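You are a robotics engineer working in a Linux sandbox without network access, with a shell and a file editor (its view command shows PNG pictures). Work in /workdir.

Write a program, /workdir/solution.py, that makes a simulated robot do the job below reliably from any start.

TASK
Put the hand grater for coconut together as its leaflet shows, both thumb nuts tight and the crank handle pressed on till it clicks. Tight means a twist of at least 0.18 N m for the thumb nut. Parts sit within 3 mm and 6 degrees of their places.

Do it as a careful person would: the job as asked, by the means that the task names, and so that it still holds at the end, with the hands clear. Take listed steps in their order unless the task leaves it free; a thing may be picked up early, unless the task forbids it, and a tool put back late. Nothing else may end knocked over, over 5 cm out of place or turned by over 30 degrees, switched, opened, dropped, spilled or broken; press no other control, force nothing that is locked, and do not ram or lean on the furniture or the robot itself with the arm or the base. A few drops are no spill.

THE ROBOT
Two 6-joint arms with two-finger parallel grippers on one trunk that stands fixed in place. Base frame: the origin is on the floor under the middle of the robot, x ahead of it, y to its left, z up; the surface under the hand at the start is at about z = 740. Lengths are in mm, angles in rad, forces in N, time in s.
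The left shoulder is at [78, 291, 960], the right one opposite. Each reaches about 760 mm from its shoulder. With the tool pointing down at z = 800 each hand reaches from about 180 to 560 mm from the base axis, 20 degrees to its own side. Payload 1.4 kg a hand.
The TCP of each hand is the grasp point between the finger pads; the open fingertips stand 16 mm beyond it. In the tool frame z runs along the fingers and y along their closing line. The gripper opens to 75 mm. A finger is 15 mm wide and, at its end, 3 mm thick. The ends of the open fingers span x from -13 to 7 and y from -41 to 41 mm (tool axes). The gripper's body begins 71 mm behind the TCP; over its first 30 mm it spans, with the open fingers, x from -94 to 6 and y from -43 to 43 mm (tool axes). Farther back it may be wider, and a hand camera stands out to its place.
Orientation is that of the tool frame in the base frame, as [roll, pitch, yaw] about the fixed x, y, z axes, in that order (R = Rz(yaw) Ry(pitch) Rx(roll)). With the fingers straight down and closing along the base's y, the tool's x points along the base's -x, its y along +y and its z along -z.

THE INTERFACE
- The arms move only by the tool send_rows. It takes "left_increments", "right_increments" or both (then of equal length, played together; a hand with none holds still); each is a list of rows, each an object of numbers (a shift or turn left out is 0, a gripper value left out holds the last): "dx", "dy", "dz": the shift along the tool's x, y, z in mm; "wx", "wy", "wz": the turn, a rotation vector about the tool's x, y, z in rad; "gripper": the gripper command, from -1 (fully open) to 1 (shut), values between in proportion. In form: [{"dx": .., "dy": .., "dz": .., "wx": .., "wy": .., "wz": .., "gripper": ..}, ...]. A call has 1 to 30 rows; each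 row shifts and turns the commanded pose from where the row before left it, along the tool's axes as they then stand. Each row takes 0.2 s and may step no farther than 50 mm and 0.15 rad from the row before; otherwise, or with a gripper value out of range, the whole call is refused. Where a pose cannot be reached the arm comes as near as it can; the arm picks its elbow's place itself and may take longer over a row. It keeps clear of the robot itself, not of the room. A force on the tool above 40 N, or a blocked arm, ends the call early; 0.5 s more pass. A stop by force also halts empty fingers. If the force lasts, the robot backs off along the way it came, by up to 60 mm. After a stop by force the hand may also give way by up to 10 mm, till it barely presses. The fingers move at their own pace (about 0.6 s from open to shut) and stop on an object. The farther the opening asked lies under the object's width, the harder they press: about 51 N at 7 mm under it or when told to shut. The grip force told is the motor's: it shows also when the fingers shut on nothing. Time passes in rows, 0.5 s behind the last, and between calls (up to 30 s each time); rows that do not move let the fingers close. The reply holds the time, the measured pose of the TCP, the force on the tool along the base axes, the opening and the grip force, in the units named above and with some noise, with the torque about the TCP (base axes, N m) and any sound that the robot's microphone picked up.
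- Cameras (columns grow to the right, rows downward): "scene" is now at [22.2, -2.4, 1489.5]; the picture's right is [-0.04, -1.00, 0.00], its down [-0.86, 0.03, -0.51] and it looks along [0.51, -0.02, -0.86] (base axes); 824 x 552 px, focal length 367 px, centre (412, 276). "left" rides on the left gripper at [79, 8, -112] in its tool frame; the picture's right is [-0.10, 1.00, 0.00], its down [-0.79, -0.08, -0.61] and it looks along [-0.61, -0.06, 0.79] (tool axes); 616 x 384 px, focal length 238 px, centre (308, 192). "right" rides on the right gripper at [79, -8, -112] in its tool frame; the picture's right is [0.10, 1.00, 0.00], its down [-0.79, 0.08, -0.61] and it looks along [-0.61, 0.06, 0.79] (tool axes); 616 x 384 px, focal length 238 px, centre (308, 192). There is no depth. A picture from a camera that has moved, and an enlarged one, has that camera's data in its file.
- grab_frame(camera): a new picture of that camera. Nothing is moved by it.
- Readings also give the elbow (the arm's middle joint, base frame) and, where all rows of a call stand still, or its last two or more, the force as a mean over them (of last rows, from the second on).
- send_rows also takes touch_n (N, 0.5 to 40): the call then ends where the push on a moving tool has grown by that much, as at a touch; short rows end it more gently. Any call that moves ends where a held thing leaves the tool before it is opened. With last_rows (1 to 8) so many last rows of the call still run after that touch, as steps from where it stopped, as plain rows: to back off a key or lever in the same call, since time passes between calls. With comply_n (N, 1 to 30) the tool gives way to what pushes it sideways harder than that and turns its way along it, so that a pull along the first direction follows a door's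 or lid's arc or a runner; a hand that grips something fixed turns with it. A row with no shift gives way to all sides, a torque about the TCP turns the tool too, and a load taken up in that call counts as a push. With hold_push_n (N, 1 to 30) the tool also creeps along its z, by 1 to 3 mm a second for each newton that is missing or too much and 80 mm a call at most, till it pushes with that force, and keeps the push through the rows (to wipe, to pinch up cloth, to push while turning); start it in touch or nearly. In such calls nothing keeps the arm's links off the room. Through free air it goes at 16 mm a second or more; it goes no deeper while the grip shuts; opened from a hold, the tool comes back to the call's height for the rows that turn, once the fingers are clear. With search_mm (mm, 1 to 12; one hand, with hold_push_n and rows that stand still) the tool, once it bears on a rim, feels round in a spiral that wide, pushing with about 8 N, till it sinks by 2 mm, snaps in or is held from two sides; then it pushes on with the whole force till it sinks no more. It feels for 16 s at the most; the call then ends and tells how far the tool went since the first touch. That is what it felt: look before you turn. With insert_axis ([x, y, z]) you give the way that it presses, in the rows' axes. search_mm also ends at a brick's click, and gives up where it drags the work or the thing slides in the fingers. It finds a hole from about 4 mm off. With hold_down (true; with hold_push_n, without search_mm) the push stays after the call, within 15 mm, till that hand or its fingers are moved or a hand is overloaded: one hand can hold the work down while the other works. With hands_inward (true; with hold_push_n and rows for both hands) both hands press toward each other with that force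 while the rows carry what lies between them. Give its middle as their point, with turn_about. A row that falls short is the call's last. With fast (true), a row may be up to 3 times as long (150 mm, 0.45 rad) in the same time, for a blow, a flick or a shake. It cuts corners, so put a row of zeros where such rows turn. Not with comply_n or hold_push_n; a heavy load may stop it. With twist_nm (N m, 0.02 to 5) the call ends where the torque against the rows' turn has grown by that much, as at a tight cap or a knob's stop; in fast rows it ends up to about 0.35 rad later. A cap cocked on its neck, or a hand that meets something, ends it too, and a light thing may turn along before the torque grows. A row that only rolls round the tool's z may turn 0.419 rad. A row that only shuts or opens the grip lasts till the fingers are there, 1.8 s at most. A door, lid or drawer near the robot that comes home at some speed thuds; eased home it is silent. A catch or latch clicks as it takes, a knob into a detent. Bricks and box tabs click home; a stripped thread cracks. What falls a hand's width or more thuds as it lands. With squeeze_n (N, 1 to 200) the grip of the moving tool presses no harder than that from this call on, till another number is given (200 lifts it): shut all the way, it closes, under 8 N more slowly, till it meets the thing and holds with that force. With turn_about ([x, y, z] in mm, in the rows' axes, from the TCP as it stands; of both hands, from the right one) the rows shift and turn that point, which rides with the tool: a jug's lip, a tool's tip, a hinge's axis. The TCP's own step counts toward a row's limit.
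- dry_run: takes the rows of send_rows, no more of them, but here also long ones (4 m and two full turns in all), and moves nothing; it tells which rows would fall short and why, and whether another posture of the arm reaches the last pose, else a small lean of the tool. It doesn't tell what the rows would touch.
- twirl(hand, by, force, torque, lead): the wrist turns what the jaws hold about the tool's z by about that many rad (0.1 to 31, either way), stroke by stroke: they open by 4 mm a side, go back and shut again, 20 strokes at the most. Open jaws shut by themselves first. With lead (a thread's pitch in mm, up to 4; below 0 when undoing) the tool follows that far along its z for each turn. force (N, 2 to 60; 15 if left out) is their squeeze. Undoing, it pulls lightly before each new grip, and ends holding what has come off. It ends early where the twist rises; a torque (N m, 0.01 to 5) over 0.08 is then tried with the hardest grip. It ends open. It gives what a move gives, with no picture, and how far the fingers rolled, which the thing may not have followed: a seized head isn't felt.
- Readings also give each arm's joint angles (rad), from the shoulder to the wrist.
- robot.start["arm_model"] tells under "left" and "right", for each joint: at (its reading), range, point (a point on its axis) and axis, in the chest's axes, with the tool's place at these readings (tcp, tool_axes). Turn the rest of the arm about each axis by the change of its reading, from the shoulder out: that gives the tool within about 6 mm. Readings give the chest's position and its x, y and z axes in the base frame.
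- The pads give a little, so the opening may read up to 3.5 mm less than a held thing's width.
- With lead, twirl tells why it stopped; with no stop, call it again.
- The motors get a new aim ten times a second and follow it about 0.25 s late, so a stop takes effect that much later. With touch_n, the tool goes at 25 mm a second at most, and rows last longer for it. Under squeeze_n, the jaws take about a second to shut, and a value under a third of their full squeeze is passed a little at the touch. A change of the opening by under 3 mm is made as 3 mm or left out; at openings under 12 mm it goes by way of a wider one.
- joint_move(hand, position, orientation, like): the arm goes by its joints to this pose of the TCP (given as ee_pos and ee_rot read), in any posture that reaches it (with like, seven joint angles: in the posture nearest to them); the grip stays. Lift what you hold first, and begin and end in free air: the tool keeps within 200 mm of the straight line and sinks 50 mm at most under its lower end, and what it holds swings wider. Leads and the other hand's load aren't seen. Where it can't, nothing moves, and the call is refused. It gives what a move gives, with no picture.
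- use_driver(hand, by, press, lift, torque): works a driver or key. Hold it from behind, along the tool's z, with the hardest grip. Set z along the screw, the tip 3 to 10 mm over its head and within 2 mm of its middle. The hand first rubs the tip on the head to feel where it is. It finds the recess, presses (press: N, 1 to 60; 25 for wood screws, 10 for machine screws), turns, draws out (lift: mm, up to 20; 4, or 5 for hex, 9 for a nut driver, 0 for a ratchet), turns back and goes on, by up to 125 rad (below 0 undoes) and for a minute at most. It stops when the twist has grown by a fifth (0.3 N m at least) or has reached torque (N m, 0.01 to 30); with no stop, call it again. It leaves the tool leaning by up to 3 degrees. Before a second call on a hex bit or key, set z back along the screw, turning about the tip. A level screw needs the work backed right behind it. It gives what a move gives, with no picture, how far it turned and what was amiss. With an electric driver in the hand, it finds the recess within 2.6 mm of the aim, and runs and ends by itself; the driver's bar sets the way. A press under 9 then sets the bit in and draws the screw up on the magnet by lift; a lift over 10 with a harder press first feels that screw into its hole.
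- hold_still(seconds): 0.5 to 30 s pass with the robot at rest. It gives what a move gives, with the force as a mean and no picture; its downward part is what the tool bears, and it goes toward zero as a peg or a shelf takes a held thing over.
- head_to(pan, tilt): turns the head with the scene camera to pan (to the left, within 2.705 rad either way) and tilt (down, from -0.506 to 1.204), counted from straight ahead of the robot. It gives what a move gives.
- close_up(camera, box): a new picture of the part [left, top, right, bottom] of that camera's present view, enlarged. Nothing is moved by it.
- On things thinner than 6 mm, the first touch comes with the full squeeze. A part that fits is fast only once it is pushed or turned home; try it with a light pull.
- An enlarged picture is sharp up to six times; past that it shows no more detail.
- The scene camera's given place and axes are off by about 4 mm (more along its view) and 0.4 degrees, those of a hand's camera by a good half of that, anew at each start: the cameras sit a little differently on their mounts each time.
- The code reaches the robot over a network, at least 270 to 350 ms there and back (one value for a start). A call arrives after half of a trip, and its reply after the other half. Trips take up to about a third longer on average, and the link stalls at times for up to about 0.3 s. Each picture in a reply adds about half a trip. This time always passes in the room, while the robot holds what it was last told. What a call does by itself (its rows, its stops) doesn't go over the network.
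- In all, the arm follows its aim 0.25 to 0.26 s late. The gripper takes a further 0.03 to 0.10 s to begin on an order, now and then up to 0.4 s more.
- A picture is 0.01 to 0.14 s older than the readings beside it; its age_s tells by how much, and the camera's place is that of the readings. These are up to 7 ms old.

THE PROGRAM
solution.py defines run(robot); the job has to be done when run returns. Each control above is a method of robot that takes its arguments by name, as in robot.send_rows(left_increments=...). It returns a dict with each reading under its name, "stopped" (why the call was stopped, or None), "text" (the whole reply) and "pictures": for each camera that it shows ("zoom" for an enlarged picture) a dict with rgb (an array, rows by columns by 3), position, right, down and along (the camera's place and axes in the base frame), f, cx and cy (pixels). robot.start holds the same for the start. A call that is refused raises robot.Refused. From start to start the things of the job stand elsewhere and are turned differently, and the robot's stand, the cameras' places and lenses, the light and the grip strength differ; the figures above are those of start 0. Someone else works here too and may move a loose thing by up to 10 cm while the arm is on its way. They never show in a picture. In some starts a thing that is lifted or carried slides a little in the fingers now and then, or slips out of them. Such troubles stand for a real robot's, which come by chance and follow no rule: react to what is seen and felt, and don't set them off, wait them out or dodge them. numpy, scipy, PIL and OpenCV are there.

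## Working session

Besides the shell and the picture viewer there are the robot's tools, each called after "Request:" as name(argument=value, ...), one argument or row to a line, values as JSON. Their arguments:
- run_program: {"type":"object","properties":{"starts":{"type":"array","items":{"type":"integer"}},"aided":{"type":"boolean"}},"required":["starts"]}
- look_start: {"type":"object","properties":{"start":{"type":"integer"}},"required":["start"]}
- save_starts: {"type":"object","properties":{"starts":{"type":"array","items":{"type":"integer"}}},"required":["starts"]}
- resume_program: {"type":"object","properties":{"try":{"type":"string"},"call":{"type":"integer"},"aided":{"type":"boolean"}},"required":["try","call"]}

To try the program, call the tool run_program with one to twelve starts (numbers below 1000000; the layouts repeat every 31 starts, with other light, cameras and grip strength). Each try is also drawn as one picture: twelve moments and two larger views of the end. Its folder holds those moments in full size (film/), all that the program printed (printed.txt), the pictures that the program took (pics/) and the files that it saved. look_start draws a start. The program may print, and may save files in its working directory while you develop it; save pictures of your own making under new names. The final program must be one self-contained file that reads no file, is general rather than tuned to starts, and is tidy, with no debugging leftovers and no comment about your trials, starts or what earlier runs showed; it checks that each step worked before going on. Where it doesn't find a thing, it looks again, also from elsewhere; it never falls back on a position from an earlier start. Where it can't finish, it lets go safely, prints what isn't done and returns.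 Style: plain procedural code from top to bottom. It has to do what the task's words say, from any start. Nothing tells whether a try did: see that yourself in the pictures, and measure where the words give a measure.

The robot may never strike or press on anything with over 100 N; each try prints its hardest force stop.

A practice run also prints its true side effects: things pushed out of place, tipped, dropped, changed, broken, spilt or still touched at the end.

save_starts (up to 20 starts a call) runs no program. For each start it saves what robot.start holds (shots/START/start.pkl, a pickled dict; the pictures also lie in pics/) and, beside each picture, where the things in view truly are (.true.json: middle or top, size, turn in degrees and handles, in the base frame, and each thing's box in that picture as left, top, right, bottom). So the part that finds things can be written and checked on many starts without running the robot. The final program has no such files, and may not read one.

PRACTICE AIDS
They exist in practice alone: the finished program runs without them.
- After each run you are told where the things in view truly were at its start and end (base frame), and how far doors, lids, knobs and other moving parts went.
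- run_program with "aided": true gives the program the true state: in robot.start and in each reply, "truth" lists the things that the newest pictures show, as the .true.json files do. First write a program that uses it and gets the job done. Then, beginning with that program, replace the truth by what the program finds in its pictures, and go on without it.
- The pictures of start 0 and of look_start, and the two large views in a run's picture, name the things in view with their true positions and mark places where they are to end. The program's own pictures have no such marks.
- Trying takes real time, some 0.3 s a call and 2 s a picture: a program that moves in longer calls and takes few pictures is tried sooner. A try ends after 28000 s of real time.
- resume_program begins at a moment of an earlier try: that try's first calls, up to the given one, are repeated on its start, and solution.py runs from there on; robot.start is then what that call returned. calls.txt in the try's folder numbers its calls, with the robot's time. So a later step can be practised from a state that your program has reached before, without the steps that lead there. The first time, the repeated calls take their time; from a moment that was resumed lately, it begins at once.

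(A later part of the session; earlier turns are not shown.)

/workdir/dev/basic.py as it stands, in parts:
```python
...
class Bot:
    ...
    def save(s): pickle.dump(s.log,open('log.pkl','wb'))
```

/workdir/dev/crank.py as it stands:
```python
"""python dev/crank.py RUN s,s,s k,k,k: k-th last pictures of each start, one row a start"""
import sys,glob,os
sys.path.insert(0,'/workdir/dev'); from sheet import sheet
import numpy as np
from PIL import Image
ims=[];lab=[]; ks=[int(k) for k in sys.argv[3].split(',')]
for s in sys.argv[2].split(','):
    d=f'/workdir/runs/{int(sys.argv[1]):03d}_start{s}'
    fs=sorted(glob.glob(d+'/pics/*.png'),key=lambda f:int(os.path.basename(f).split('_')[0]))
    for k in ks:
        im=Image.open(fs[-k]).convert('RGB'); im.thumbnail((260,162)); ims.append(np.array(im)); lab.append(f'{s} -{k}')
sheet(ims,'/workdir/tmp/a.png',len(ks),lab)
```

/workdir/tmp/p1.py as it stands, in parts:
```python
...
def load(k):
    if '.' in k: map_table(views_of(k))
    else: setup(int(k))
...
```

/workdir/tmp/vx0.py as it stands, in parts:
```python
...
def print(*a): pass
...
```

Request:
run_program(
  starts=[284,261,262,263,264,265,266,267,268,269,270],
  aided=false,
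)

```text
start 284: the program ran to its end; ended at 1487 s after 657 calls; force stops 0; side effects: none; picture: runs/060_start284/film.png
truly, at the start (base frame, mm): grater frame middle [534.0, -2.0, 812.0], turned -98.0 degrees; catch pan middle [352.0, 279.0, 758.0], turned -90.0 degrees; bearing block middle [294.0, 158.0, 762.0], turned 2.0 degrees; bearing block middle [297.0, 78.0, 762.0], turned -101.0 degrees; pinned roller middle [394.0, 70.0, 763.0], turned 180.0 degrees; feed hopper middle [569.0, 247.0, 765.0], turned -89.0 degrees; wooden pusher middle [610.0, -165.0, 781.0], turned -84.0 degrees; crank handle middle [415.0, -208.0, 753.0], turned -20.0 degrees; thumb nut middle [462.0, 175.0, 754.0], turned -105.0 degrees; thumb nut middle [360.0, -103.0, 754.0], turned 7.0 degrees; coconut milk brick middle [343.0, -320.0, 758.0], turned 2.0 degrees; pandan paste box middle [438.0, -315.0, 757.0], turned -87.0 degrees; shipping label middle [553.0, -310.0, 815.0], turned -90.0 degrees; flour box middle [363.0, -410.0, 760.0], turned 0.0 degrees
truly, at the end (base frame, mm): grater frame middle [442.0, -12.0, 812.0], turned -102.0 degrees; catch pan middle [441.0, -12.0, 776.0], turned -101.0 degrees; bearing block middle [430.0, -71.0, 844.0], turned -102.0 degrees; pinned roller middle [439.0, -24.0, 840.0], turned 168.0 degrees; feed hopper middle [442.0, -11.0, 893.0], turned -102.0 degrees; wooden pusher middle [441.0, -11.0, 915.0], turned -102.0 degrees; crank handle middle [418.0, -130.0, 813.0], turned -11.0 degrees; thumb nut middle [400.0, 58.0, 885.0], turned 15.0 degrees; thumb nut middle [484.0, -81.0, 885.0], turned 52.0 degrees; flour box middle [363.0, -410.0, 760.0], turned 0.0 degrees; brown carton left bottom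 flap middle [343.0, -565.0, 749.0], turned to 0.0 degrees (shut 90.0, open 0.0); brown carton front bottom flap middle [339.0, -600.0, 742.0], turned to 0.0 degrees (shut 90.0, open 0.0); coconut milk brick middle [343.0, -320.0, 758.0], turned 2.0 degrees; brown carton left wall middle [433.0, -565.0, 749.0], turned to 2.0 degrees (shut 90.0, open 0.0); brown carton middle [433.0, -600.0, 742.0], turned -90.0 degrees; pandan paste box middle [438.0, -315.0, 757.0], turned -87.0 degrees
truly, parts that move: brown carton left bottom flap turns from 90 (shut) to 0 (open) degrees: 0 at the start, 0 to 0 on the way, 0 at the end; brown carton front bottom flap turns from 90 (shut) to 0 (open) degrees: 0 at the start, 0 to 0 on the way, 0 at the end; brown carton left wall turns from 90 (shut) to 0 (open) degrees: 2 at the start, 2 to 2 on the way, 2 at the end
block 1: the right arm stopped: stopped in row 5 (right hand): the held thing left the tool; the commanded pose is now the measured one
block 1: the left camera does not find the block 1
The grater is put together.

start 261: the program ran to its end; ended at 1321 s after 590 calls; force stops 0; side effects: none; picture: runs/060_start261/film.png
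truly, at the start (base frame, mm): grater frame middle [546.0, -24.0, 812.0], turned -91.0 degrees; catch pan middle [385.0, 170.0, 758.0], turned -83.0 degrees; bearing block middle [300.0, 67.0, 762.0], turned 49.0 degrees; bearing block middle [303.0, -12.0, 762.0], turned -36.0 degrees; pinned roller middle [411.0, -50.0, 763.0], turned 176.0 degrees; feed hopper middle [544.0, 173.0, 765.0], turned -90.0 degrees; wooden pusher middle [535.0, -252.0, 781.0], turned 167.0 degrees; crank handle middle [335.0, -229.0, 753.0], turned 20.0 degrees; thumb nut middle [546.0, -170.0, 754.0], turned 0.0 degrees; thumb nut middle [446.0, -312.0, 754.0], turned -73.0 degrees; flour box middle [363.0, -510.0, 760.0], turned 0.0 degrees; coconut milk brick middle [343.0, -420.0, 758.0], turned 2.0 degrees; brown carton left bottom flap middle [343.0, -665.0, 749.0], turned to 0.0 degrees (shut 90.0, open 0.0); pandan paste box middle [438.0, -415.0, 757.0], turned -87.0 degrees; brown carton front bottom flap middle [339.0, -700.0, 742.0], turned to 0.0 degrees (shut 90.0, open 0.0); brown carton left wall middle [433.0, -665.0, 749.0], turned to 2.0 degrees (shut 90.0, open 0.0)
truly, at the end (base frame, mm): grater frame middle [431.0, -13.0, 812.0], turned -83.0 degrees; catch pan middle [432.0, -14.0, 776.0], turned -82.0 degrees; bearing block middle [438.0, -73.0, 844.0], turned -83.0 degrees; bearing block middle [423.0, 48.0, 844.0], turned 97.0 degrees; pinned roller middle [432.0, -25.0, 840.0], turned -173.0 degrees; feed hopper middle [430.0, -12.0, 893.0], turned -83.0 degrees; wooden pusher middle [430.0, -11.0, 915.0], turned -83.0 degrees; thumb nut middle [369.0, 40.0, 885.0], turned 18.0 degrees; thumb nut middle [493.0, -66.0, 885.0], turned -54.0 degrees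; coconut milk brick middle [343.0, -420.0, 758.0], turned 2.0 degrees; flour box middle [363.0, -510.0, 760.0], turned 0.0 degrees; brown carton left bottom flap middle [343.0, -665.0, 749.0], turned to 0.0 degrees (shut 90.0, open 0.0); pandan paste box middle [438.0, -415.0, 757.0], turned -87.0 degrees; brown carton front bottom flap middle [339.0, -700.0, 742.0], turned to 0.0 degrees (shut 90.0, open 0.0); brown carton left wall middle [433.0, -665.0, 749.0], turned to 2.0 degrees (shut 90.0, open 0.0); shipping label middle [553.0, -410.0, 815.0], turned -90.0 degrees
truly, parts that move: brown carton left bottom flap turns from 90 (shut) to 0 (open) degrees: 0 at the start, 0 to 0 on the way, 0 at the end; brown carton front bottom flap turns from 90 (shut) to 0 (open) degrees: 0 at the start, 0 to 0 on the way, 0 at the end; brown carton left wall turns from 90 (shut) to 0 (open) degrees: 2 at the start, 2 to 2 on the way, 2 at the end
pan: the right camera does not find the frame
The grater is put together.

start 262: the program ran to its end; ended at 1066 s after 483 calls; force stops 0; side effects: none; picture: runs/060_start262/film.png
truly, at the start (base frame, mm): grater frame middle [482.0, 214.0, 812.0], turned -94.0 degrees; catch pan middle [310.0, 425.0, 758.0], turned -119.0 degrees; bearing block middle [264.0, 319.0, 762.0], turned -84.0 degrees; bearing block middle [255.0, 257.0, 762.0], turned -37.0 degrees; pinned roller middle [336.0, 237.0, 763.0], turned -179.0 degrees; feed hopper middle [506.0, 407.0, 765.0], turned -91.0 degrees; wooden pusher middle [542.0, -11.0, 781.0], turned -84.0 degrees; crank handle middle [305.0, 53.0, 753.0], turned -25.0 degrees; thumb nut middle [441.0, 29.0, 754.0], turned 30.0 degrees; thumb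 nut middle [272.0, 181.0, 754.0], turned -82.0 degrees; coconut milk brick middle [293.0, -170.0, 758.0], turned 2.0 degrees; pandan paste box middle [388.0, -165.0, 757.0], turned -87.0 degrees; shipping label middle [503.0, -160.0, 815.0], turned -90.0 degrees; flour box middle [313.0, -260.0, 760.0], turned 0.0 degrees; label feeder middle [529.0, -160.0, 777.0], turned -90.0 degrees; grater leaflet middle [696.0, 254.0, 873.0], turned -87.0 degrees
truly, at the end (base frame, mm): grater frame middle [482.0, 214.0, 812.0], turned -94.0 degrees; catch pan middle [482.0, 214.0, 776.0], turned 86.0 degrees; bearing block middle [486.0, 275.0, 844.0], turned -93.0 degrees; pinned roller middle [481.0, 201.0, 840.0], turned 177.0 degrees; feed hopper middle [483.0, 214.0, 893.0], turned 87.0 degrees; wooden pusher middle [483.0, 213.0, 915.0], turned -93.0 degrees; crank handle middle [471.0, 94.0, 813.0], turned 176.0 degrees; thumb nut middle [431.0, 277.0, 885.0], turned -140.0 degrees; thumb nut middle [533.0, 151.0, 885.0], turned -39.0 degrees; brown carton left bottom flap middle [293.0, -415.0, 749.0], turned to 0.0 degrees (shut 90.0, open 0.0); brown carton front bottom flap middle [289.0, -450.0, 742.0], turned to 0.0 degrees (shut 90.0, open 0.0); brown carton back bottom flap middle [289.0, -620.0, 752.0], turned to 0.0 degrees (shut 90.0, open 0.0); brown carton left wall middle [383.0, -415.0, 749.0], turned to 2.0 degrees (shut 90.0, open 0.0); flour box middle [313.0, -260.0, 760.0], turned 0.0 degrees; brown carton back wall middle [383.0, -620.0, 752.0], turned to 178.0 degrees (shut 90.0, open 0.0); brown carton left top flap middle [473.0, -415.0, 749.0], turned to 0.0 degrees (shut 90.0, open 0.0)
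truly, parts that move: brown carton left bottom flap turns from 90 (shut) to 0 (open) degrees: 0 at the start, 0 to 0 on the way, 0 at the end; brown carton front bottom flap turns from 90 (shut) to 0 (open) degrees: 0 at the start, 0 to 0 on the way, 0 at the end; brown carton back bottom flap turns from 90 (shut) to 0 (open) degrees: 0 at the start, 0 to 0 on the way, 0 at the end; brown carton left wall turns from 90 (shut) to 0 (open) degrees: 2 at the start, 2 to 2 on the way, 2 at the end; brown carton left top flap turns from 90 (shut) to 0 (open) degrees: 0 at the start, 0 to 0 on the way, 0 at the end; brown carton front top flap turns from 90 (shut) to 0 (open) degrees: 0 at the start, 0 to 0 on the way, 0 at the end; brown carton back wall turns from 90 (shut) to 0 (open) degrees: 178 at the start, 178 to 178 on the way, 178 at the end
The grater is put together.

start 263: the program ran to its end; ended at 1369 s after 622 calls; force stops 0; side effects: none; picture: runs/060_start263/film.png
truly, at the start (base frame, mm): grater frame middle [556.0, 45.0, 812.0], turned -88.0 degrees; catch pan middle [386.0, 254.0, 758.0], turned -176.0 degrees; bearing block middle [297.0, 183.0, 762.0], turned -90.0 degrees; bearing block middle [300.0, 69.0, 762.0], turned 101.0 degrees; pinned roller middle [405.0, 77.0, 763.0], turned 176.0 degrees; feed hopper middle [548.0, 255.0, 765.0], turned -101.0 degrees; wooden pusher middle [343.0, -236.0, 781.0], turned 33.0 degrees; crank handle middle [326.0, -120.0, 753.0], turned 20.0 degrees; thumb nut middle [474.0, -102.0, 754.0], turned -176.0 degrees; thumb nut middle [289.0, 119.0, 754.0], turned -1.0 degrees; coconut milk brick middle [343.0, -320.0, 758.0], turned 2.0 degrees; pandan paste box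 middle [438.0, -315.0, 757.0], turned -87.0 degrees; shipping label middle [553.0, -310.0, 815.0], turned -90.0 degrees; flour box middle [363.0, -410.0, 760.0], turned 0.0 degrees; label feeder middle [579.0, -310.0, 777.0], turned -90.0 degrees
truly, at the end (base frame, mm): grater frame middle [396.0, 62.0, 812.0], turned -78.0 degrees; catch pan middle [396.0, 62.0, 776.0], turned 101.0 degrees; bearing block middle [409.0, 3.0, 844.0], turned -78.0 degrees; bearing block middle [384.0, 121.0, 844.0], turned 102.0 degrees; pinned roller middle [399.0, 49.0, 840.0], turned -168.0 degrees; feed hopper middle [395.0, 63.0, 893.0], turned 102.0 degrees; wooden pusher middle [396.0, 63.0, 915.0], turned 100.0 degrees; crank handle middle [417.0, -57.0, 813.0], turned -168.0 degrees; thumb nut middle [330.0, 109.0, 885.0], turned -166.0 degrees; thumb nut middle [462.0, 14.0, 885.0], turned -139.0 degrees; flour box middle [363.0, -410.0, 760.0], turned 0.0 degrees; brown carton left bottom flap middle [343.0, -565.0, 749.0], turned to 0.0 degrees (shut 90.0, open 0.0); brown carton front bottom flap middle [339.0, -600.0, 742.0], turned to 0.0 degrees (shut 90.0, open 0.0); coconut milk brick middle [343.0, -320.0, 758.0], turned 2.0 degrees; brown carton left wall middle [433.0, -565.0, 749.0], turned to 2.0 degrees (shut 90.0, open 0.0); pandan paste box middle [438.0, -315.0, 757.0], turned -87.0 degrees
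truly, parts that move: brown carton left bottom flap turns from 90 (shut) to 0 (open) degrees: 0 at the start, 0 to 0 on the way, 0 at the end; brown carton front bottom flap turns from 90 (shut) to 0 (open) degrees: 0 at the start, 0 to 0 on the way, 0 at the end; brown carton left wall turns from 90 (shut) to 0 (open) degrees: 2 at the start, 2 to 2 on the way, 2 at the end; brown carton left top flap turns from 90 (shut) to 0 (open) degrees: 0 at the start, 0 to 0 on the way, 0 at the end
block 2: the left camera does not find the block 2
block 2: the left arm stopped: stopped in row 1 (left hand): the held thing left the tool; the commanded pose is now the measured one
The grater is put together.

start 264: the program ran to its end; ended at 1209 s after 556 calls; force stops 0; side effects: none; picture: runs/060_start264/film.png
truly, at the start (base frame, mm): grater frame middle [501.0, 196.0, 812.0], turned -89.0 degrees; catch pan middle [321.0, 431.0, 758.0], turned -97.0 degrees; bearing block middle [269.0, 333.0, 762.0], turned -54.0 degrees; bearing block middle [254.0, 210.0, 762.0], turned -52.0 degrees; pinned roller middle [356.0, 244.0, 763.0], turned 169.0 degrees; feed hopper middle [513.0, 395.0, 765.0], turned -89.0 degrees; wooden pusher middle [315.0, -60.0, 781.0], turned -92.0 degrees; crank handle middle [280.0, 53.0, 753.0], turned -40.0 degrees; thumb nut middle [409.0, 3.0, 754.0], turned 145.0 degrees; thumb nut middle [541.0, -4.0, 754.0], turned -174.0 degrees; coconut milk brick middle [293.0, -170.0, 758.0], turned 2.0 degrees; pandan paste box middle [388.0, -165.0, 757.0], turned -87.0 degrees; shipping label middle [503.0, -160.0, 815.0], turned -90.0 degrees; flour box middle [313.0, -260.0, 760.0], turned 0.0 degrees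; label feeder middle [529.0, -160.0, 777.0], turned -90.0 degrees
truly, at the end (base frame, mm): grater frame middle [452.0, 185.0, 812.0], turned -94.0 degrees; catch pan middle [453.0, 186.0, 776.0], turned 86.0 degrees; bearing block middle [447.0, 125.0, 844.0], turned -94.0 degrees; pinned roller middle [451.0, 172.0, 840.0], turned 176.0 degrees; feed hopper middle [453.0, 185.0, 893.0], turned 86.0 degrees; wooden pusher middle [452.0, 184.0, 915.0], turned -94.0 degrees; crank handle middle [439.0, 65.0, 813.0], turned 176.0 degrees; thumb nut middle [401.0, 249.0, 885.0], turned -179.0 degrees; thumb nut middle [502.0, 121.0, 885.0], turned 147.0 degrees; brown carton left bottom flap middle [293.0, -415.0, 749.0], turned to 0.0 degrees (shut 90.0, open 0.0); brown carton front bottom flap middle [289.0, -450.0, 742.0], turned to 0.0 degrees (shut 90.0, open 0.0); brown carton back bottom flap middle [289.0, -620.0, 752.0], turned to 0.0 degrees (shut 90.0, open 0.0); brown carton left wall middle [383.0, -415.0, 749.0], turned to 2.0 degrees (shut 90.0, open 0.0); brown carton middle [383.0, -450.0, 742.0], turned -90.0 degrees; brown carton back wall middle [383.0, -620.0, 752.0], turned to 178.0 degrees (shut 90.0, open 0.0); flour box middle [313.0, -260.0, 760.0], turned 0.0 degrees
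truly, parts that move: brown carton left bottom flap turns from 90 (shut) to 0 (open) degrees: 0 at the start, 0 to 0 on the way, 0 at the end; brown carton front bottom flap turns from 90 (shut) to 0 (open) degrees: 0 at the start, 0 to 0 on the way, 0 at the end; brown carton back bottom flap turns from 90 (shut) to 0 (open) degrees: 0 at the start, 0 to 0 on the way, 0 at the end; brown carton left wall turns from 90 (shut) to 0 (open) degrees: 2 at the start, 2 to 2 on the way, 2 at the end; brown carton left top flap turns from 90 (shut) to 0 (open) degrees: 0 at the start, 0 to 0 on the way, 0 at the end; brown carton front top flap turns from 90 (shut) to 0 (open) degrees: 0 at the start, 0 to 0 on the way, 0 at the end; brown carton back wall turns from 90 (shut) to 0 (open) degrees: 178 at the start, 178 to 178 on the way, 178 at the end
block 1: the left camera does not find the block 1
The grater is put together.

start 265: the program ran to its end; ended at 1201 s after 529 calls; force stops 0; side effects: none; picture: runs/060_start265/film.png
truly, at the start (base frame, mm): grater frame middle [458.0, -70.0, 812.0], turned -100.0 degrees; catch pan middle [238.0, 165.0, 758.0], turned -7.0 degrees; bearing block middle [334.0, 146.0, 762.0], turned 96.0 degrees; bearing block middle [208.0, -73.0, 762.0], turned 18.0 degrees; pinned roller middle [305.0, -27.0, 763.0], turned -179.0 degrees; feed hopper middle [455.0, 142.0, 765.0], turned -101.0 degrees; wooden pusher middle [450.0, -246.0, 781.0], turned -110.0 degrees; crank handle middle [231.0, -220.0, 753.0], turned 1.0 degrees; thumb nut middle [367.0, -250.0, 754.0], turned -110.0 degrees; thumb nut middle [294.0, -295.0, 754.0], turned 82.0 degrees; shipping label middle [453.0, -410.0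, 815.0], turned -90.0 degrees; pandan paste box middle [338.0, -415.0, 757.0], turned -87.0 degrees; coconut milk brick middle [243.0, -420.0, 758.0], turned 2.0 degrees; label feeder middle [479.0, -410.0, 777.0], turned -90.0 degrees; flour box middle [263.0, -510.0, 760.0], turned 0.0 degrees; grater leaflet middle [679.0, -74.0, 873.0], turned -90.0 degrees
truly, at the end (base frame, mm): grater frame middle [458.0, -70.0, 812.0], turned -100.0 degrees; catch pan middle [457.0, -70.0, 776.0], turned -100.0 degrees; pinned roller middle [455.0, -83.0, 840.0], turned 170.0 degrees; feed hopper middle [457.0, -70.0, 893.0], turned -100.0 degrees; wooden pusher middle [457.0, -70.0, 915.0], turned 81.0 degrees; crank handle middle [438.0, -189.0, 813.0], turned -9.0 degrees; thumb nut middle [414.0, -1.0, 885.0], turned -137.0 degrees; thumb nut middle [501.0, -139.0, 885.0], turned -50.0 degrees; coconut milk brick middle [243.0, -420.0, 758.0], turned 2.0 degrees; flour box middle [263.0, -510.0, 760.0], turned 0.0 degrees; pandan paste box middle [338.0, -415.0, 757.0], turned -87.0 degrees; shipping label middle [453.0, -410.0, 815.0], turned -90.0 degrees; brown carton left bottom flap middle [243.0, -665.0, 749.0], turned to 0.0 degrees (shut 90.0, open 0.0); brown carton left wall middle [333.0, -665.0, 749.0], turned to 2.0 degrees (shut 90.0, open 0.0); brown carton front bottom flap middle [239.0, -700.0, 742.0], turned to 0.0 degrees (shut 90.0, open 0.0); label feeder middle [479.0, -410.0, 777.0], turned -90.0 degrees
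truly, parts that move: brown carton left bottom flap turns from 90 (shut) to 0 (open) degrees: 0 at the start, 0 to 0 on the way, 0 at the end; brown carton left wall turns from 90 (shut) to 0 (open) degrees: 2 at the start, 2 to 2 on the way, 2 at the end; brown carton left top flap turns from 90 (shut) to 0 (open) degrees: 0 at the start, 0 to 0 on the way, 0 at the end; brown carton front bottom flap turns from 90 (shut) to 0 (open) degrees: 0 at the start, 0 to 0 on the way, 0 at the end
block 1: the left camera does not find the block 1
The grater is put together.

start 266: the program ran to its end; ended at 1162 s after 555 calls; force stops 0; side effects: none; picture: runs/060_start266/film.png
truly, at the start (base frame, mm): grater frame middle [523.0, 260.0, 812.0], turned -90.0 degrees; catch pan middle [383.0, 463.0, 758.0], turned -8.0 degrees; bearing block middle [304.0, 317.0, 762.0], turned -26.0 degrees; bearing block middle [294.0, 208.0, 762.0], turned 4.0 degrees; pinned roller middle [375.0, 261.0, 763.0], turned -176.0 degrees; feed hopper middle [566.0, 445.0, 765.0], turned 0.0 degrees; wooden pusher middle [516.0, 17.0, 781.0], turned -81.0 degrees; crank handle middle [314.0, 94.0, 753.0], turned 0.0 degrees; thumb nut middle [419.0, 104.0, 754.0], turned -135.0 degrees; thumb nut middle [354.0, -28.0, 754.0], turned -119.0 degrees; coconut milk brick middle [343.0, -120.0, 758.0], turned 2.0 degrees; pandan paste box middle [438.0, -115.0, 757.0], turned -87.0 degrees; flour box middle [363.0, -210.0, 760.0], turned 0.0 degrees; shipping label middle [553.0, -110.0, 815.0], turned -90.0 degrees; label feeder middle [579.0, -110.0, 777.0], turned -90.0 degrees; brown carton left bottom flap middle [343.0, -365.0, 749.0], turned to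 0.0 degrees (shut 90.0, open 0.0)
truly, at the end (base frame, mm): grater frame middle [474.0, 250.0, 812.0], turned -95.0 degrees; catch pan middle [476.0, 251.0, 776.0], turned -96.0 degrees; bearing block middle [479.0, 311.0, 844.0], turned 85.0 degrees; pinned roller middle [473.0, 237.0, 840.0], turned 175.0 degrees; feed hopper middle [474.0, 250.0, 893.0], turned -95.0 degrees; wooden pusher middle [474.0, 250.0, 915.0], turned -95.0 degrees; crank handle middle [465.0, 130.0, 813.0], turned -5.0 degrees; thumb nut middle [524.0, 186.0, 885.0], turned -130.0 degrees; thumb nut middle [425.0, 315.0, 885.0], turned -98.0 degrees; brown carton back bottom flap middle [339.0, -570.0, 752.0], turned to 0.0 degrees (shut 90.0, open 0.0); brown carton front bottom flap middle [339.0, -400.0, 742.0], turned to 0.0 degrees (shut 90.0, open 0.0); brown carton left bottom flap middle [343.0, -365.0, 749.0], turned to 0.0 degrees (shut 90.0, open 0.0); brown carton back wall middle [433.0, -570.0, 752.0], turned to 178.0 degrees (shut 90.0, open 0.0); brown carton middle [433.0, -400.0, 742.0], turned -90.0 degrees; brown carton left wall middle [433.0, -365.0, 749.0], turned to 2.0 degrees (shut 90.0, open 0.0); flour box middle [363.0, -210.0, 760.0], turned 0.0 degrees
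truly, parts that move: brown carton left bottom flap turns from 90 (shut) to 0 (open) degrees: 0 at the start, 0 to 0 on the way, 0 at the end; brown carton front bottom flap turns from 90 (shut) to 0 (open) degrees: 0 at the start, 0 to 0 on the way, 0 at the end; brown carton back bottom flap turns from 90 (shut) to 0 (open) degrees: 0 at the start, 0 to 0 on the way, 0 at the end; brown carton left wall turns from 90 (shut) to 0 (open) degrees: 2 at the start, 2 to 2 on the way, 2 at the end; brown carton back wall turns from 90 (shut) to 0 (open) degrees: 178 at the start, 178 to 178 on the way, 178 at the end; brown carton left top flap turns from 90 (shut) to 0 (open) degrees: 0 at the start, 0 to 0 on the way, 0 at the end; brown carton front top flap turns from 90 (shut) to 0 (open) degrees: 0 at the start, 0 to 0 on the way, 0 at the end
roller: the left arm stopped: stopped in row 7 (left hand): the held thing left the tool; the commanded pose is now the measured one
The grater is put together.

start 267: the program ran to its end; ended at 1237 s after 557 calls; force stops 0; side effects: none; picture: runs/060_start267/film.png
truly, at the start (base frame, mm): grater frame middle [550.0, -76.0, 812.0], turned 82.0 degrees; catch pan middle [340.0, 177.0, 758.0], turned -89.0 degrees; bearing block middle [403.0, 63.0, 762.0], turned 110.0 degrees; bearing block middle [314.0, -52.0, 762.0], turned 31.0 degrees; pinned roller middle [384.0, -77.0, 763.0], turned 177.0 degrees; feed hopper middle [564.0, 178.0, 765.0], turned -82.0 degrees; wooden pusher middle [575.0, -260.0, 781.0], turned 89.0 degrees; crank handle middle [388.0, -288.0, 753.0], turned -5.0 degrees; thumb nut middle [289.0, -222.0, 754.0], turned -166.0 degrees; thumb nut middle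 [423.0, -218.0, 754.0], turned -172.0 degrees; coconut milk brick middle [343.0, -420.0, 758.0], turned 2.0 degrees; pandan paste box middle [438.0, -415.0, 757.0], turned -87.0 degrees; shipping label middle [553.0, -410.0, 815.0], turned -90.0 degrees; flour box middle [363.0, -510.0, 760.0], turned 0.0 degrees; label feeder middle [579.0, -410.0, 777.0], turned -90.0 degrees
truly, at the end (base frame, mm): grater frame middle [475.0, -58.0, 812.0], turned 87.0 degrees; catch pan middle [476.0, -59.0, 776.0], turned -92.0 degrees; bearing block middle [473.0, -118.0, 844.0], turned 87.0 degrees; pinned roller middle [475.0, -71.0, 840.0], turned 177.0 degrees; feed hopper middle [476.0, -57.0, 893.0], turned -93.0 degrees; wooden pusher middle [475.0, -57.0, 915.0], turned 87.0 degrees; crank handle middle [471.0, -178.0, 813.0], turned -2.0 degrees; thumb nut middle [423.0, 4.0, 885.0], turned -141.0 degrees; thumb nut middle [527.0, -121.0, 885.0], turned -131.0 degrees; coconut milk brick middle [343.0, -420.0, 758.0], turned 2.0 degrees; flour box middle [363.0, -510.0, 760.0], turned 0.0 degrees; pandan paste box middle [438.0, -415.0, 757.0], turned -87.0 degrees; brown carton left bottom flap middle [343.0, -665.0, 749.0], turned to 0.0 degrees (shut 90.0, open 0.0); brown carton front bottom flap middle [339.0, -700.0, 742.0], turned to 0.0 degrees (shut 90.0, open 0.0); brown carton left wall middle [433.0, -665.0, 749.0], turned to 2.0 degrees (shut 90.0, open 0.0); shipping label middle [553.0, -410.0, 815.0], turned -90.0 degrees
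truly, parts that move: brown carton left bottom flap turns from 90 (shut) to 0 (open) degrees: 0 at the start, 0 to 0 on the way, 0 at the end; brown carton front bottom flap turns from 90 (shut) to 0 (open) degrees: 0 at the start, 0 to 0 on the way, 0 at the end; brown carton left wall turns from 90 (shut) to 0 (open) degrees: 2 at the start, 2 to 2 on the way, 2 at the end
The grater is put together.

start 268: the program ran to its end; ended at 2044 s after 1096 calls; force stops 0; side effects: none; picture: runs/060_start268/film.png
truly, at the start (base frame, mm): grater frame middle [575.0, -20.0, 812.0], turned -90.0 degrees; catch pan middle [420.0, 208.0, 758.0], turned 3.0 degrees; bearing block middle [346.0, -35.0, 762.0], turned 9.0 degrees; bearing block middle [345.0, 26.0, 762.0], turned -18.0 degrees; pinned roller middle [444.0, 20.0, 763.0], turned 180.0 degrees; feed hopper middle [592.0, 180.0, 765.0], turned -90.0 degrees; wooden pusher middle [491.0, -229.0, 781.0], turned 22.0 degrees; crank handle middle [371.0, -163.0, 753.0], turned -1.0 degrees; thumb nut middle [653.0, -205.0, 754.0], turned -55.0 degrees; thumb nut middle [491.0, -153.0, 754.0], turned -91.0 degrees; coconut milk brick middle [393.0, -370.0, 758.0], turned 2.0 degrees; pandan paste box middle [488.0, -365.0, 757.0], turned -87.0 degrees; flour box middle [413.0, -460.0, 760.0], turned 0.0 degrees; shipping label middle [603.0, -360.0, 815.0], turned -90.0 degrees; label feeder middle [629.0, -360.0, 777.0], turned -90.0 degrees
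truly, at the end (base frame, mm): grater frame middle [445.0, -4.0, 812.0], turned -82.0 degrees; catch pan middle [445.0, -6.0, 776.0], turned -83.0 degrees; bearing block middle [454.0, -64.0, 844.0], turned -82.0 degrees; bearing block middle [436.0, 56.0, 844.0], turned 98.0 degrees; pinned roller middle [448.0, -21.0, 840.0], turned -171.0 degrees; feed hopper middle [382.0, 158.0, 775.0], turned -71.0 degrees; wooden pusher middle [491.0, -229.0, 781.0], turned 22.0 degrees; crank handle middle [387.0, -255.0, 753.0], turned -50.0 degrees; thumb nut middle [653.0, -205.0, 754.0], turned -55.0 degrees; thumb nut middle [491.0, -153.0, 754.0], turned -91.0 degrees; flour box middle [413.0, -460.0, 760.0], turned 0.0 degrees; coconut milk brick middle [393.0, -370.0, 758.0], turned 2.0 degrees; brown carton left bottom flap middle [393.0, -615.0, 749.0], turned to 0.0 degrees (shut 90.0, open 0.0); brown carton front bottom flap middle [389.0, -650.0, 742.0], turned to 0.0 degrees (shut 90.0, open 0.0); pandan paste box middle [488.0, -365.0, 757.0], turned -87.0 degrees; brown carton left wall middle [483.0, -615.0, 749.0], turned to 2.0 degrees (shut 90.0, open 0.0)
truly, parts that move: brown carton left bottom flap turns from 90 (shut) to 0 (open) degrees: 0 at the start, 0 to 0 on the way, 0 at the end; brown carton front bottom flap turns from 90 (shut) to 0 (open) degrees: 0 at the start, 0 to 0 on the way, 0 at the end; brown carton left wall turns from 90 (shut) to 0 (open) degrees: 2 at the start, 2 to 2 on the way, 2 at the end
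block 2: the left arm stopped: stopped in row 8 (left hand): the held thing left the tool; the commanded pose is now the measured one
hopper: the left arm stopped: stopped in row 10 (left hand): the held thing left the tool; the commanded pose is now the measured one
hopper: the hopper cannot be found
hopper: the hopper cannot be found
hopper: the hopper cannot be found
hopper: the hopper cannot be found
hopper: the hopper cannot be found
hopper: the hopper cannot be found
hopper: the hopper cannot be found
the hopper could not be fitted
Not done: hopper, nut 1, nut 2, crank, pusher

start 269: the program ran to its end; ended at 1842 s after 798 calls; force stops 0; side effects: none; picture: runs/060_start269/film.png
truly, at the start (base frame, mm): grater frame middle [578.0, 18.0, 812.0], turned -88.0 degrees; catch pan middle [399.0, 225.0, 758.0], turned -86.0 degrees; bearing block middle [402.0, 133.0, 762.0], turned -24.0 degrees; bearing block middle [538.0, -226.0, 762.0], turned 159.0 degrees; pinned roller middle [431.0, -10.0, 763.0], turned -172.0 degrees; feed hopper middle [585.0, 218.0, 765.0], turned -87.0 degrees; wooden pusher middle [621.0, -195.0, 781.0], turned -120.0 degrees; crank handle middle [395.0, -186.0, 753.0], turned 21.0 degrees; thumb nut middle [337.0, 132.0, 754.0], turned -77.0 degrees; thumb nut middle [485.0, -203.0, 754.0], turned -14.0 degrees; flour box middle [413.0, -460.0, 760.0], turned 0.0 degrees; coconut milk brick middle [393.0, -370.0, 758.0], turned 2.0 degrees; brown carton left bottom flap middle [393.0, -615.0, 749.0], turned to 0.0 degrees (shut 90.0, open 0.0); brown carton front bottom flap middle [389.0, -650.0, 742.0], turned to 0.0 degrees (shut 90.0, open 0.0); pandan paste box middle [488.0, -365.0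, 757.0], turned -87.0 degrees; brown carton left wall middle [483.0, -615.0, 749.0], turned to 2.0 degrees (shut 90.0, open 0.0)
truly, at the end (base frame, mm): grater frame middle [437.0, -27.0, 812.0], turned -92.0 degrees; catch pan middle [437.0, -26.0, 776.0], turned -92.0 degrees; bearing block middle [439.0, 34.0, 844.0], turned 88.0 degrees; bearing block middle [435.0, -86.0, 844.0], turned 88.0 degrees; pinned roller middle [436.0, -40.0, 840.0], turned 178.0 degrees; feed hopper middle [437.0, -27.0, 893.0], turned -92.0 degrees; wooden pusher middle [437.0, -28.0, 915.0], turned -92.0 degrees; crank handle middle [433.0, -147.0, 813.0], turned -2.0 degrees; thumb nut middle [384.0, 35.0, 885.0], turned 56.0 degrees; thumb nut middle [490.0, -89.0, 885.0], turned -33.0 degrees; flour box middle [413.0, -460.0, 760.0], turned 0.0 degrees; coconut milk brick middle [393.0, -370.0, 758.0], turned 2.0 degrees; brown carton left bottom flap middle [393.0, -615.0, 749.0], turned to 0.0 degrees (shut 90.0, open 0.0); brown carton front bottom flap middle [389.0, -650.0, 742.0], turned to 0.0 degrees (shut 90.0, open 0.0); pandan paste box middle [488.0, -365.0, 757.0], turned -87.0 degrees; brown carton left wall middle [483.0, -615.0, 749.0], turned to 2.0 degrees (shut 90.0, open 0.0)
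truly, parts that move: brown carton left bottom flap turns from 90 (shut) to 0 (open) degrees: 0 at the start, 0 to 0 on the way, 0 at the end; brown carton front bottom flap turns from 90 (shut) to 0 (open) degrees: 0 at the start, 0 to 0 on the way, 0 at the end; brown carton left wall turns from 90 (shut) to 0 (open) degrees: 2 at the start, 2 to 2 on the way, 2 at the end
pusher: the right arm stopped: stopped in row 6 (right hand): the held thing left the tool; the commanded pose is now the measured one
pusher: the fingers did not close well on the pusher
pusher: the fingers did not close well on the pusher
pusher: the fingers did not close well on the pusher
The grater is put together.

start 270: the program ran to its end; ended at 1164 s after 505 calls; force stops 0; side effects: none; picture: runs/060_start270/film.png
truly, at the start (base frame, mm): grater frame middle [497.0, -59.0, 812.0], turned 79.0 degrees; catch pan middle [341.0, 180.0, 758.0], turned 175.0 degrees; bearing block middle [276.0, -22.0, 762.0], turned 31.0 degrees; bearing block middle [252.0, 83.0, 762.0], turned -1.0 degrees; pinned roller middle [349.0, -38.0, 763.0], turned -179.0 degrees; feed hopper middle [505.0, 158.0, 765.0], turned -9.0 degrees; wooden pusher middle [466.0, -260.0, 781.0], turned -134.0 degrees; crank handle middle [309.0, -249.0, 753.0], turned 10.0 degrees; thumb nut middle [282.0, -101.0, 754.0], turned -88.0 degrees; thumb nut middle [242.0, -332.0, 754.0], turned -87.0 degrees; shipping label middle [503.0, -410.0, 815.0], turned -90.0 degrees; pandan paste box middle [388.0, -415.0, 757.0], turned -87.0 degrees; coconut milk brick middle [293.0, -420.0, 758.0], turned 2.0 degrees; label feeder middle [529.0, -410.0, 777.0], turned -90.0 degrees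; flour box middle [313.0, -510.0, 760.0], turned 0.0 degrees
truly, at the end (base frame, mm): grater frame middle [496.0, -59.0, 812.0], turned 79.0 degrees; catch pan middle [496.0, -59.0, 776.0], turned 78.0 degrees; pinned roller middle [494.0, -71.0, 840.0], turned 169.0 degrees; feed hopper middle [496.0, -59.0, 893.0], turned 79.0 degrees; wooden pusher middle [497.0, -58.0, 915.0], turned 79.0 degrees; crank handle middle [471.0, -176.0, 813.0], turned 169.0 degrees; thumb nut middle [454.0, 11.0, 885.0], turned -27.0 degrees; thumb nut middle [539.0, -128.0, 885.0], turned 4.0 degrees; coconut milk brick middle [293.0, -420.0, 758.0], turned 2.0 degrees; flour box middle [313.0, -510.0, 760.0], turned 0.0 degrees; pandan paste box middle [388.0, -415.0, 757.0], turned -87.0 degrees; brown carton left bottom flap middle [293.0, -665.0, 749.0], turned to 0.0 degrees (shut 90.0, open 0.0); brown carton front bottom flap middle [289.0, -700.0, 742.0], turned to 0.0 degrees (shut 90.0, open 0.0); shipping label middle [503.0, -410.0, 815.0], turned -90.0 degrees; brown carton left wall middle [383.0, -665.0, 749.0], turned to 2.0 degrees (shut 90.0, open 0.0); brown carton middle [383.0, -700.0, 742.0], turned -90.0 degrees
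truly, parts that move: brown carton left bottom flap turns from 90 (shut) to 0 (open) degrees: 0 at the start, 0 to 0 on the way, 0 at the end; brown carton front bottom flap turns from 90 (shut) to 0 (open) degrees: 0 at the start, 0 to 0 on the way, 0 at the end; brown carton left wall turns from 90 (shut) to 0 (open) degrees: 2 at the start, 2 to 2 on the way, 2 at the end
The grater is put together.
```

```bash
cd /workdir; cmp solution.py tmp/solution_060.py && cmp solution.py runs/060_start270/solution.py && echo same; python dev/crank.py 60 261 18,16,14,12,11,10; cp tmp/a.png tmp/b.png; ls runs/060_start268/film
```

```text
same
00_0s.png
01_48s.png
02_115s.png
03_187s.png
04_292s.png
05_447s.png
06_693s.png
07_864s.png
08_1071s.png
09_1326s.png
10_1724s.png
11_2044s.png
```

View /workdir/tmp/b.png

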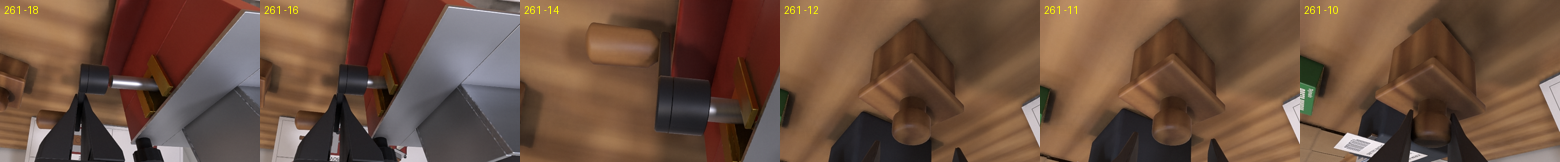

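View /workdir/runs/060_start268/film.png

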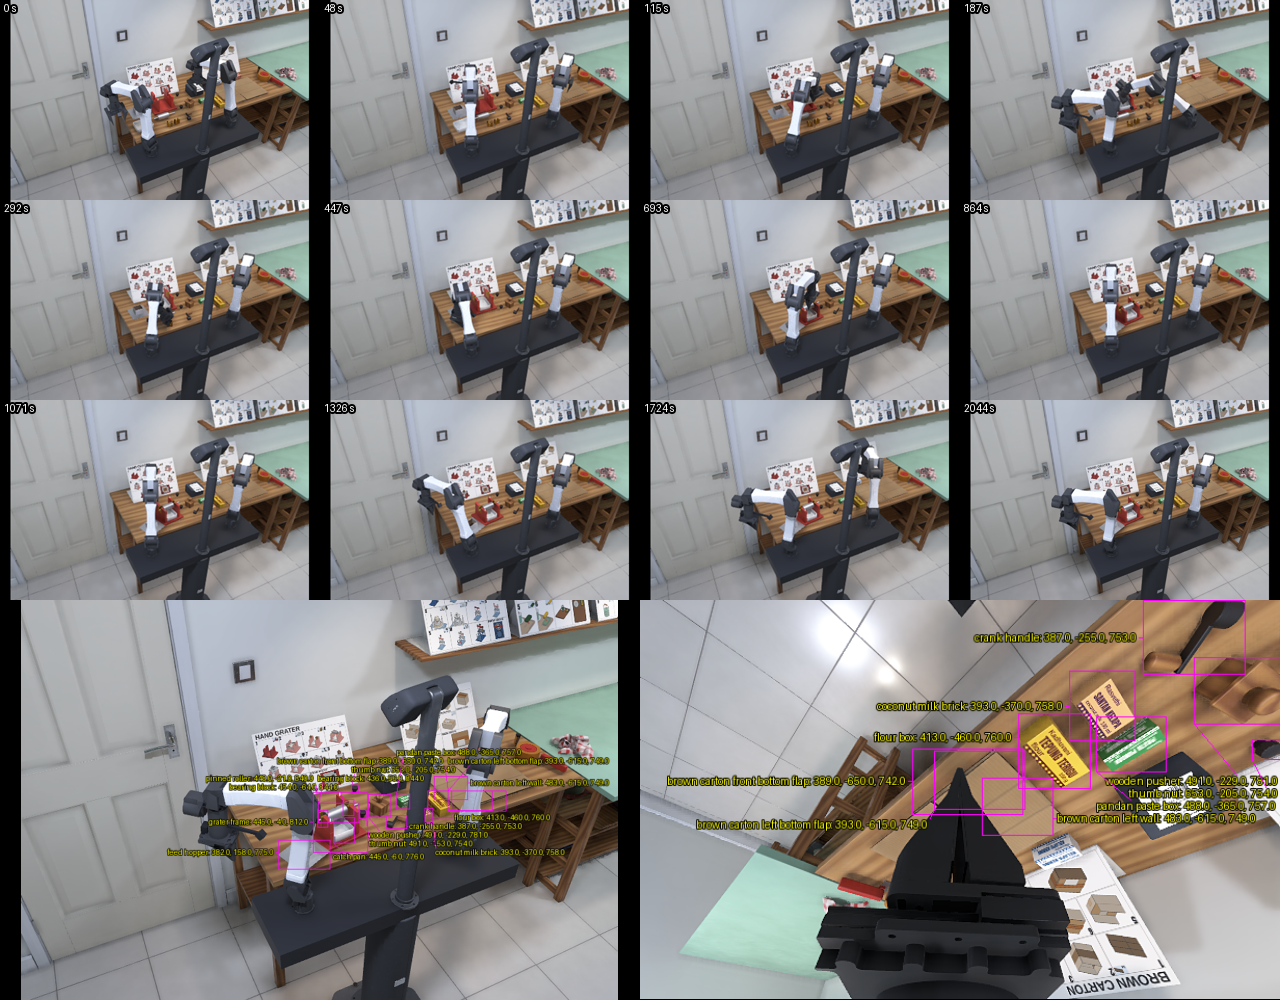

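```bash
cd /workdir && python - <<'E'
import glob,os,json,numpy as np
from PIL import Image
P=np.array([382.,158,775]); out=[]
for f in sorted(glob.glob('runs/060_start268/pics/*_left.json'),key=lambda f:int(os.path.basename(f).split('_')[0]))[-60:]:
    d=json.load(open(f)); v=P-d['position']; z=v@d['along']
    if z>50 and abs(v@d['right']/z)<.8 and -.6<v@d['down']/z<-.05: out.append((np.linalg.norm(v),f[:-4]+'png'))
out=[f for _,f in sorted(out)[:4]]; print(out)
W=Image.new('RGB',(1232,768))
for i,f in enumerate(out): W.paste(Image.open(f).convert('RGB'),(i%2*616,i//2*384))
W.save('tmp/a.png')
E
```

```text
['runs/060_start268/pics/1102_left.png', 'runs/060_start268/pics/989_left.png', 'runs/060_start268/pics/644_left.png', 'runs/060_start268/pics/530_left.png']
```

View /workdir/tmp/a.png

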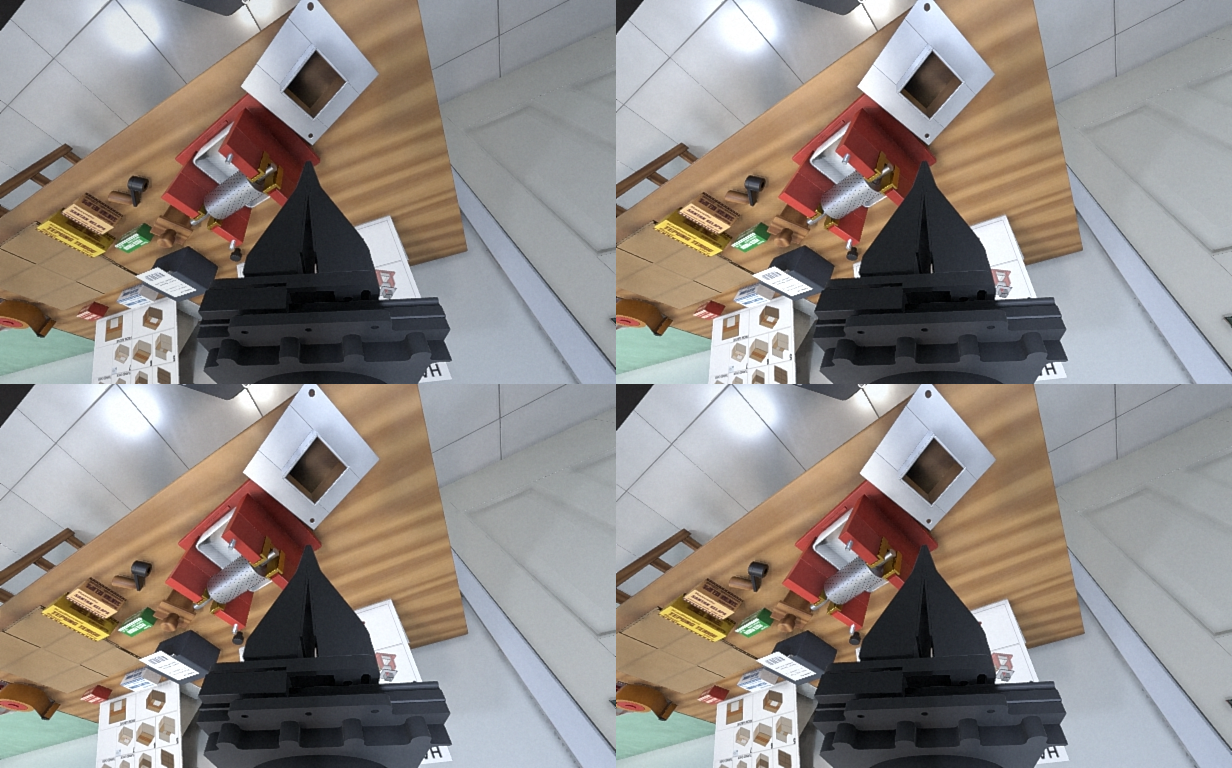

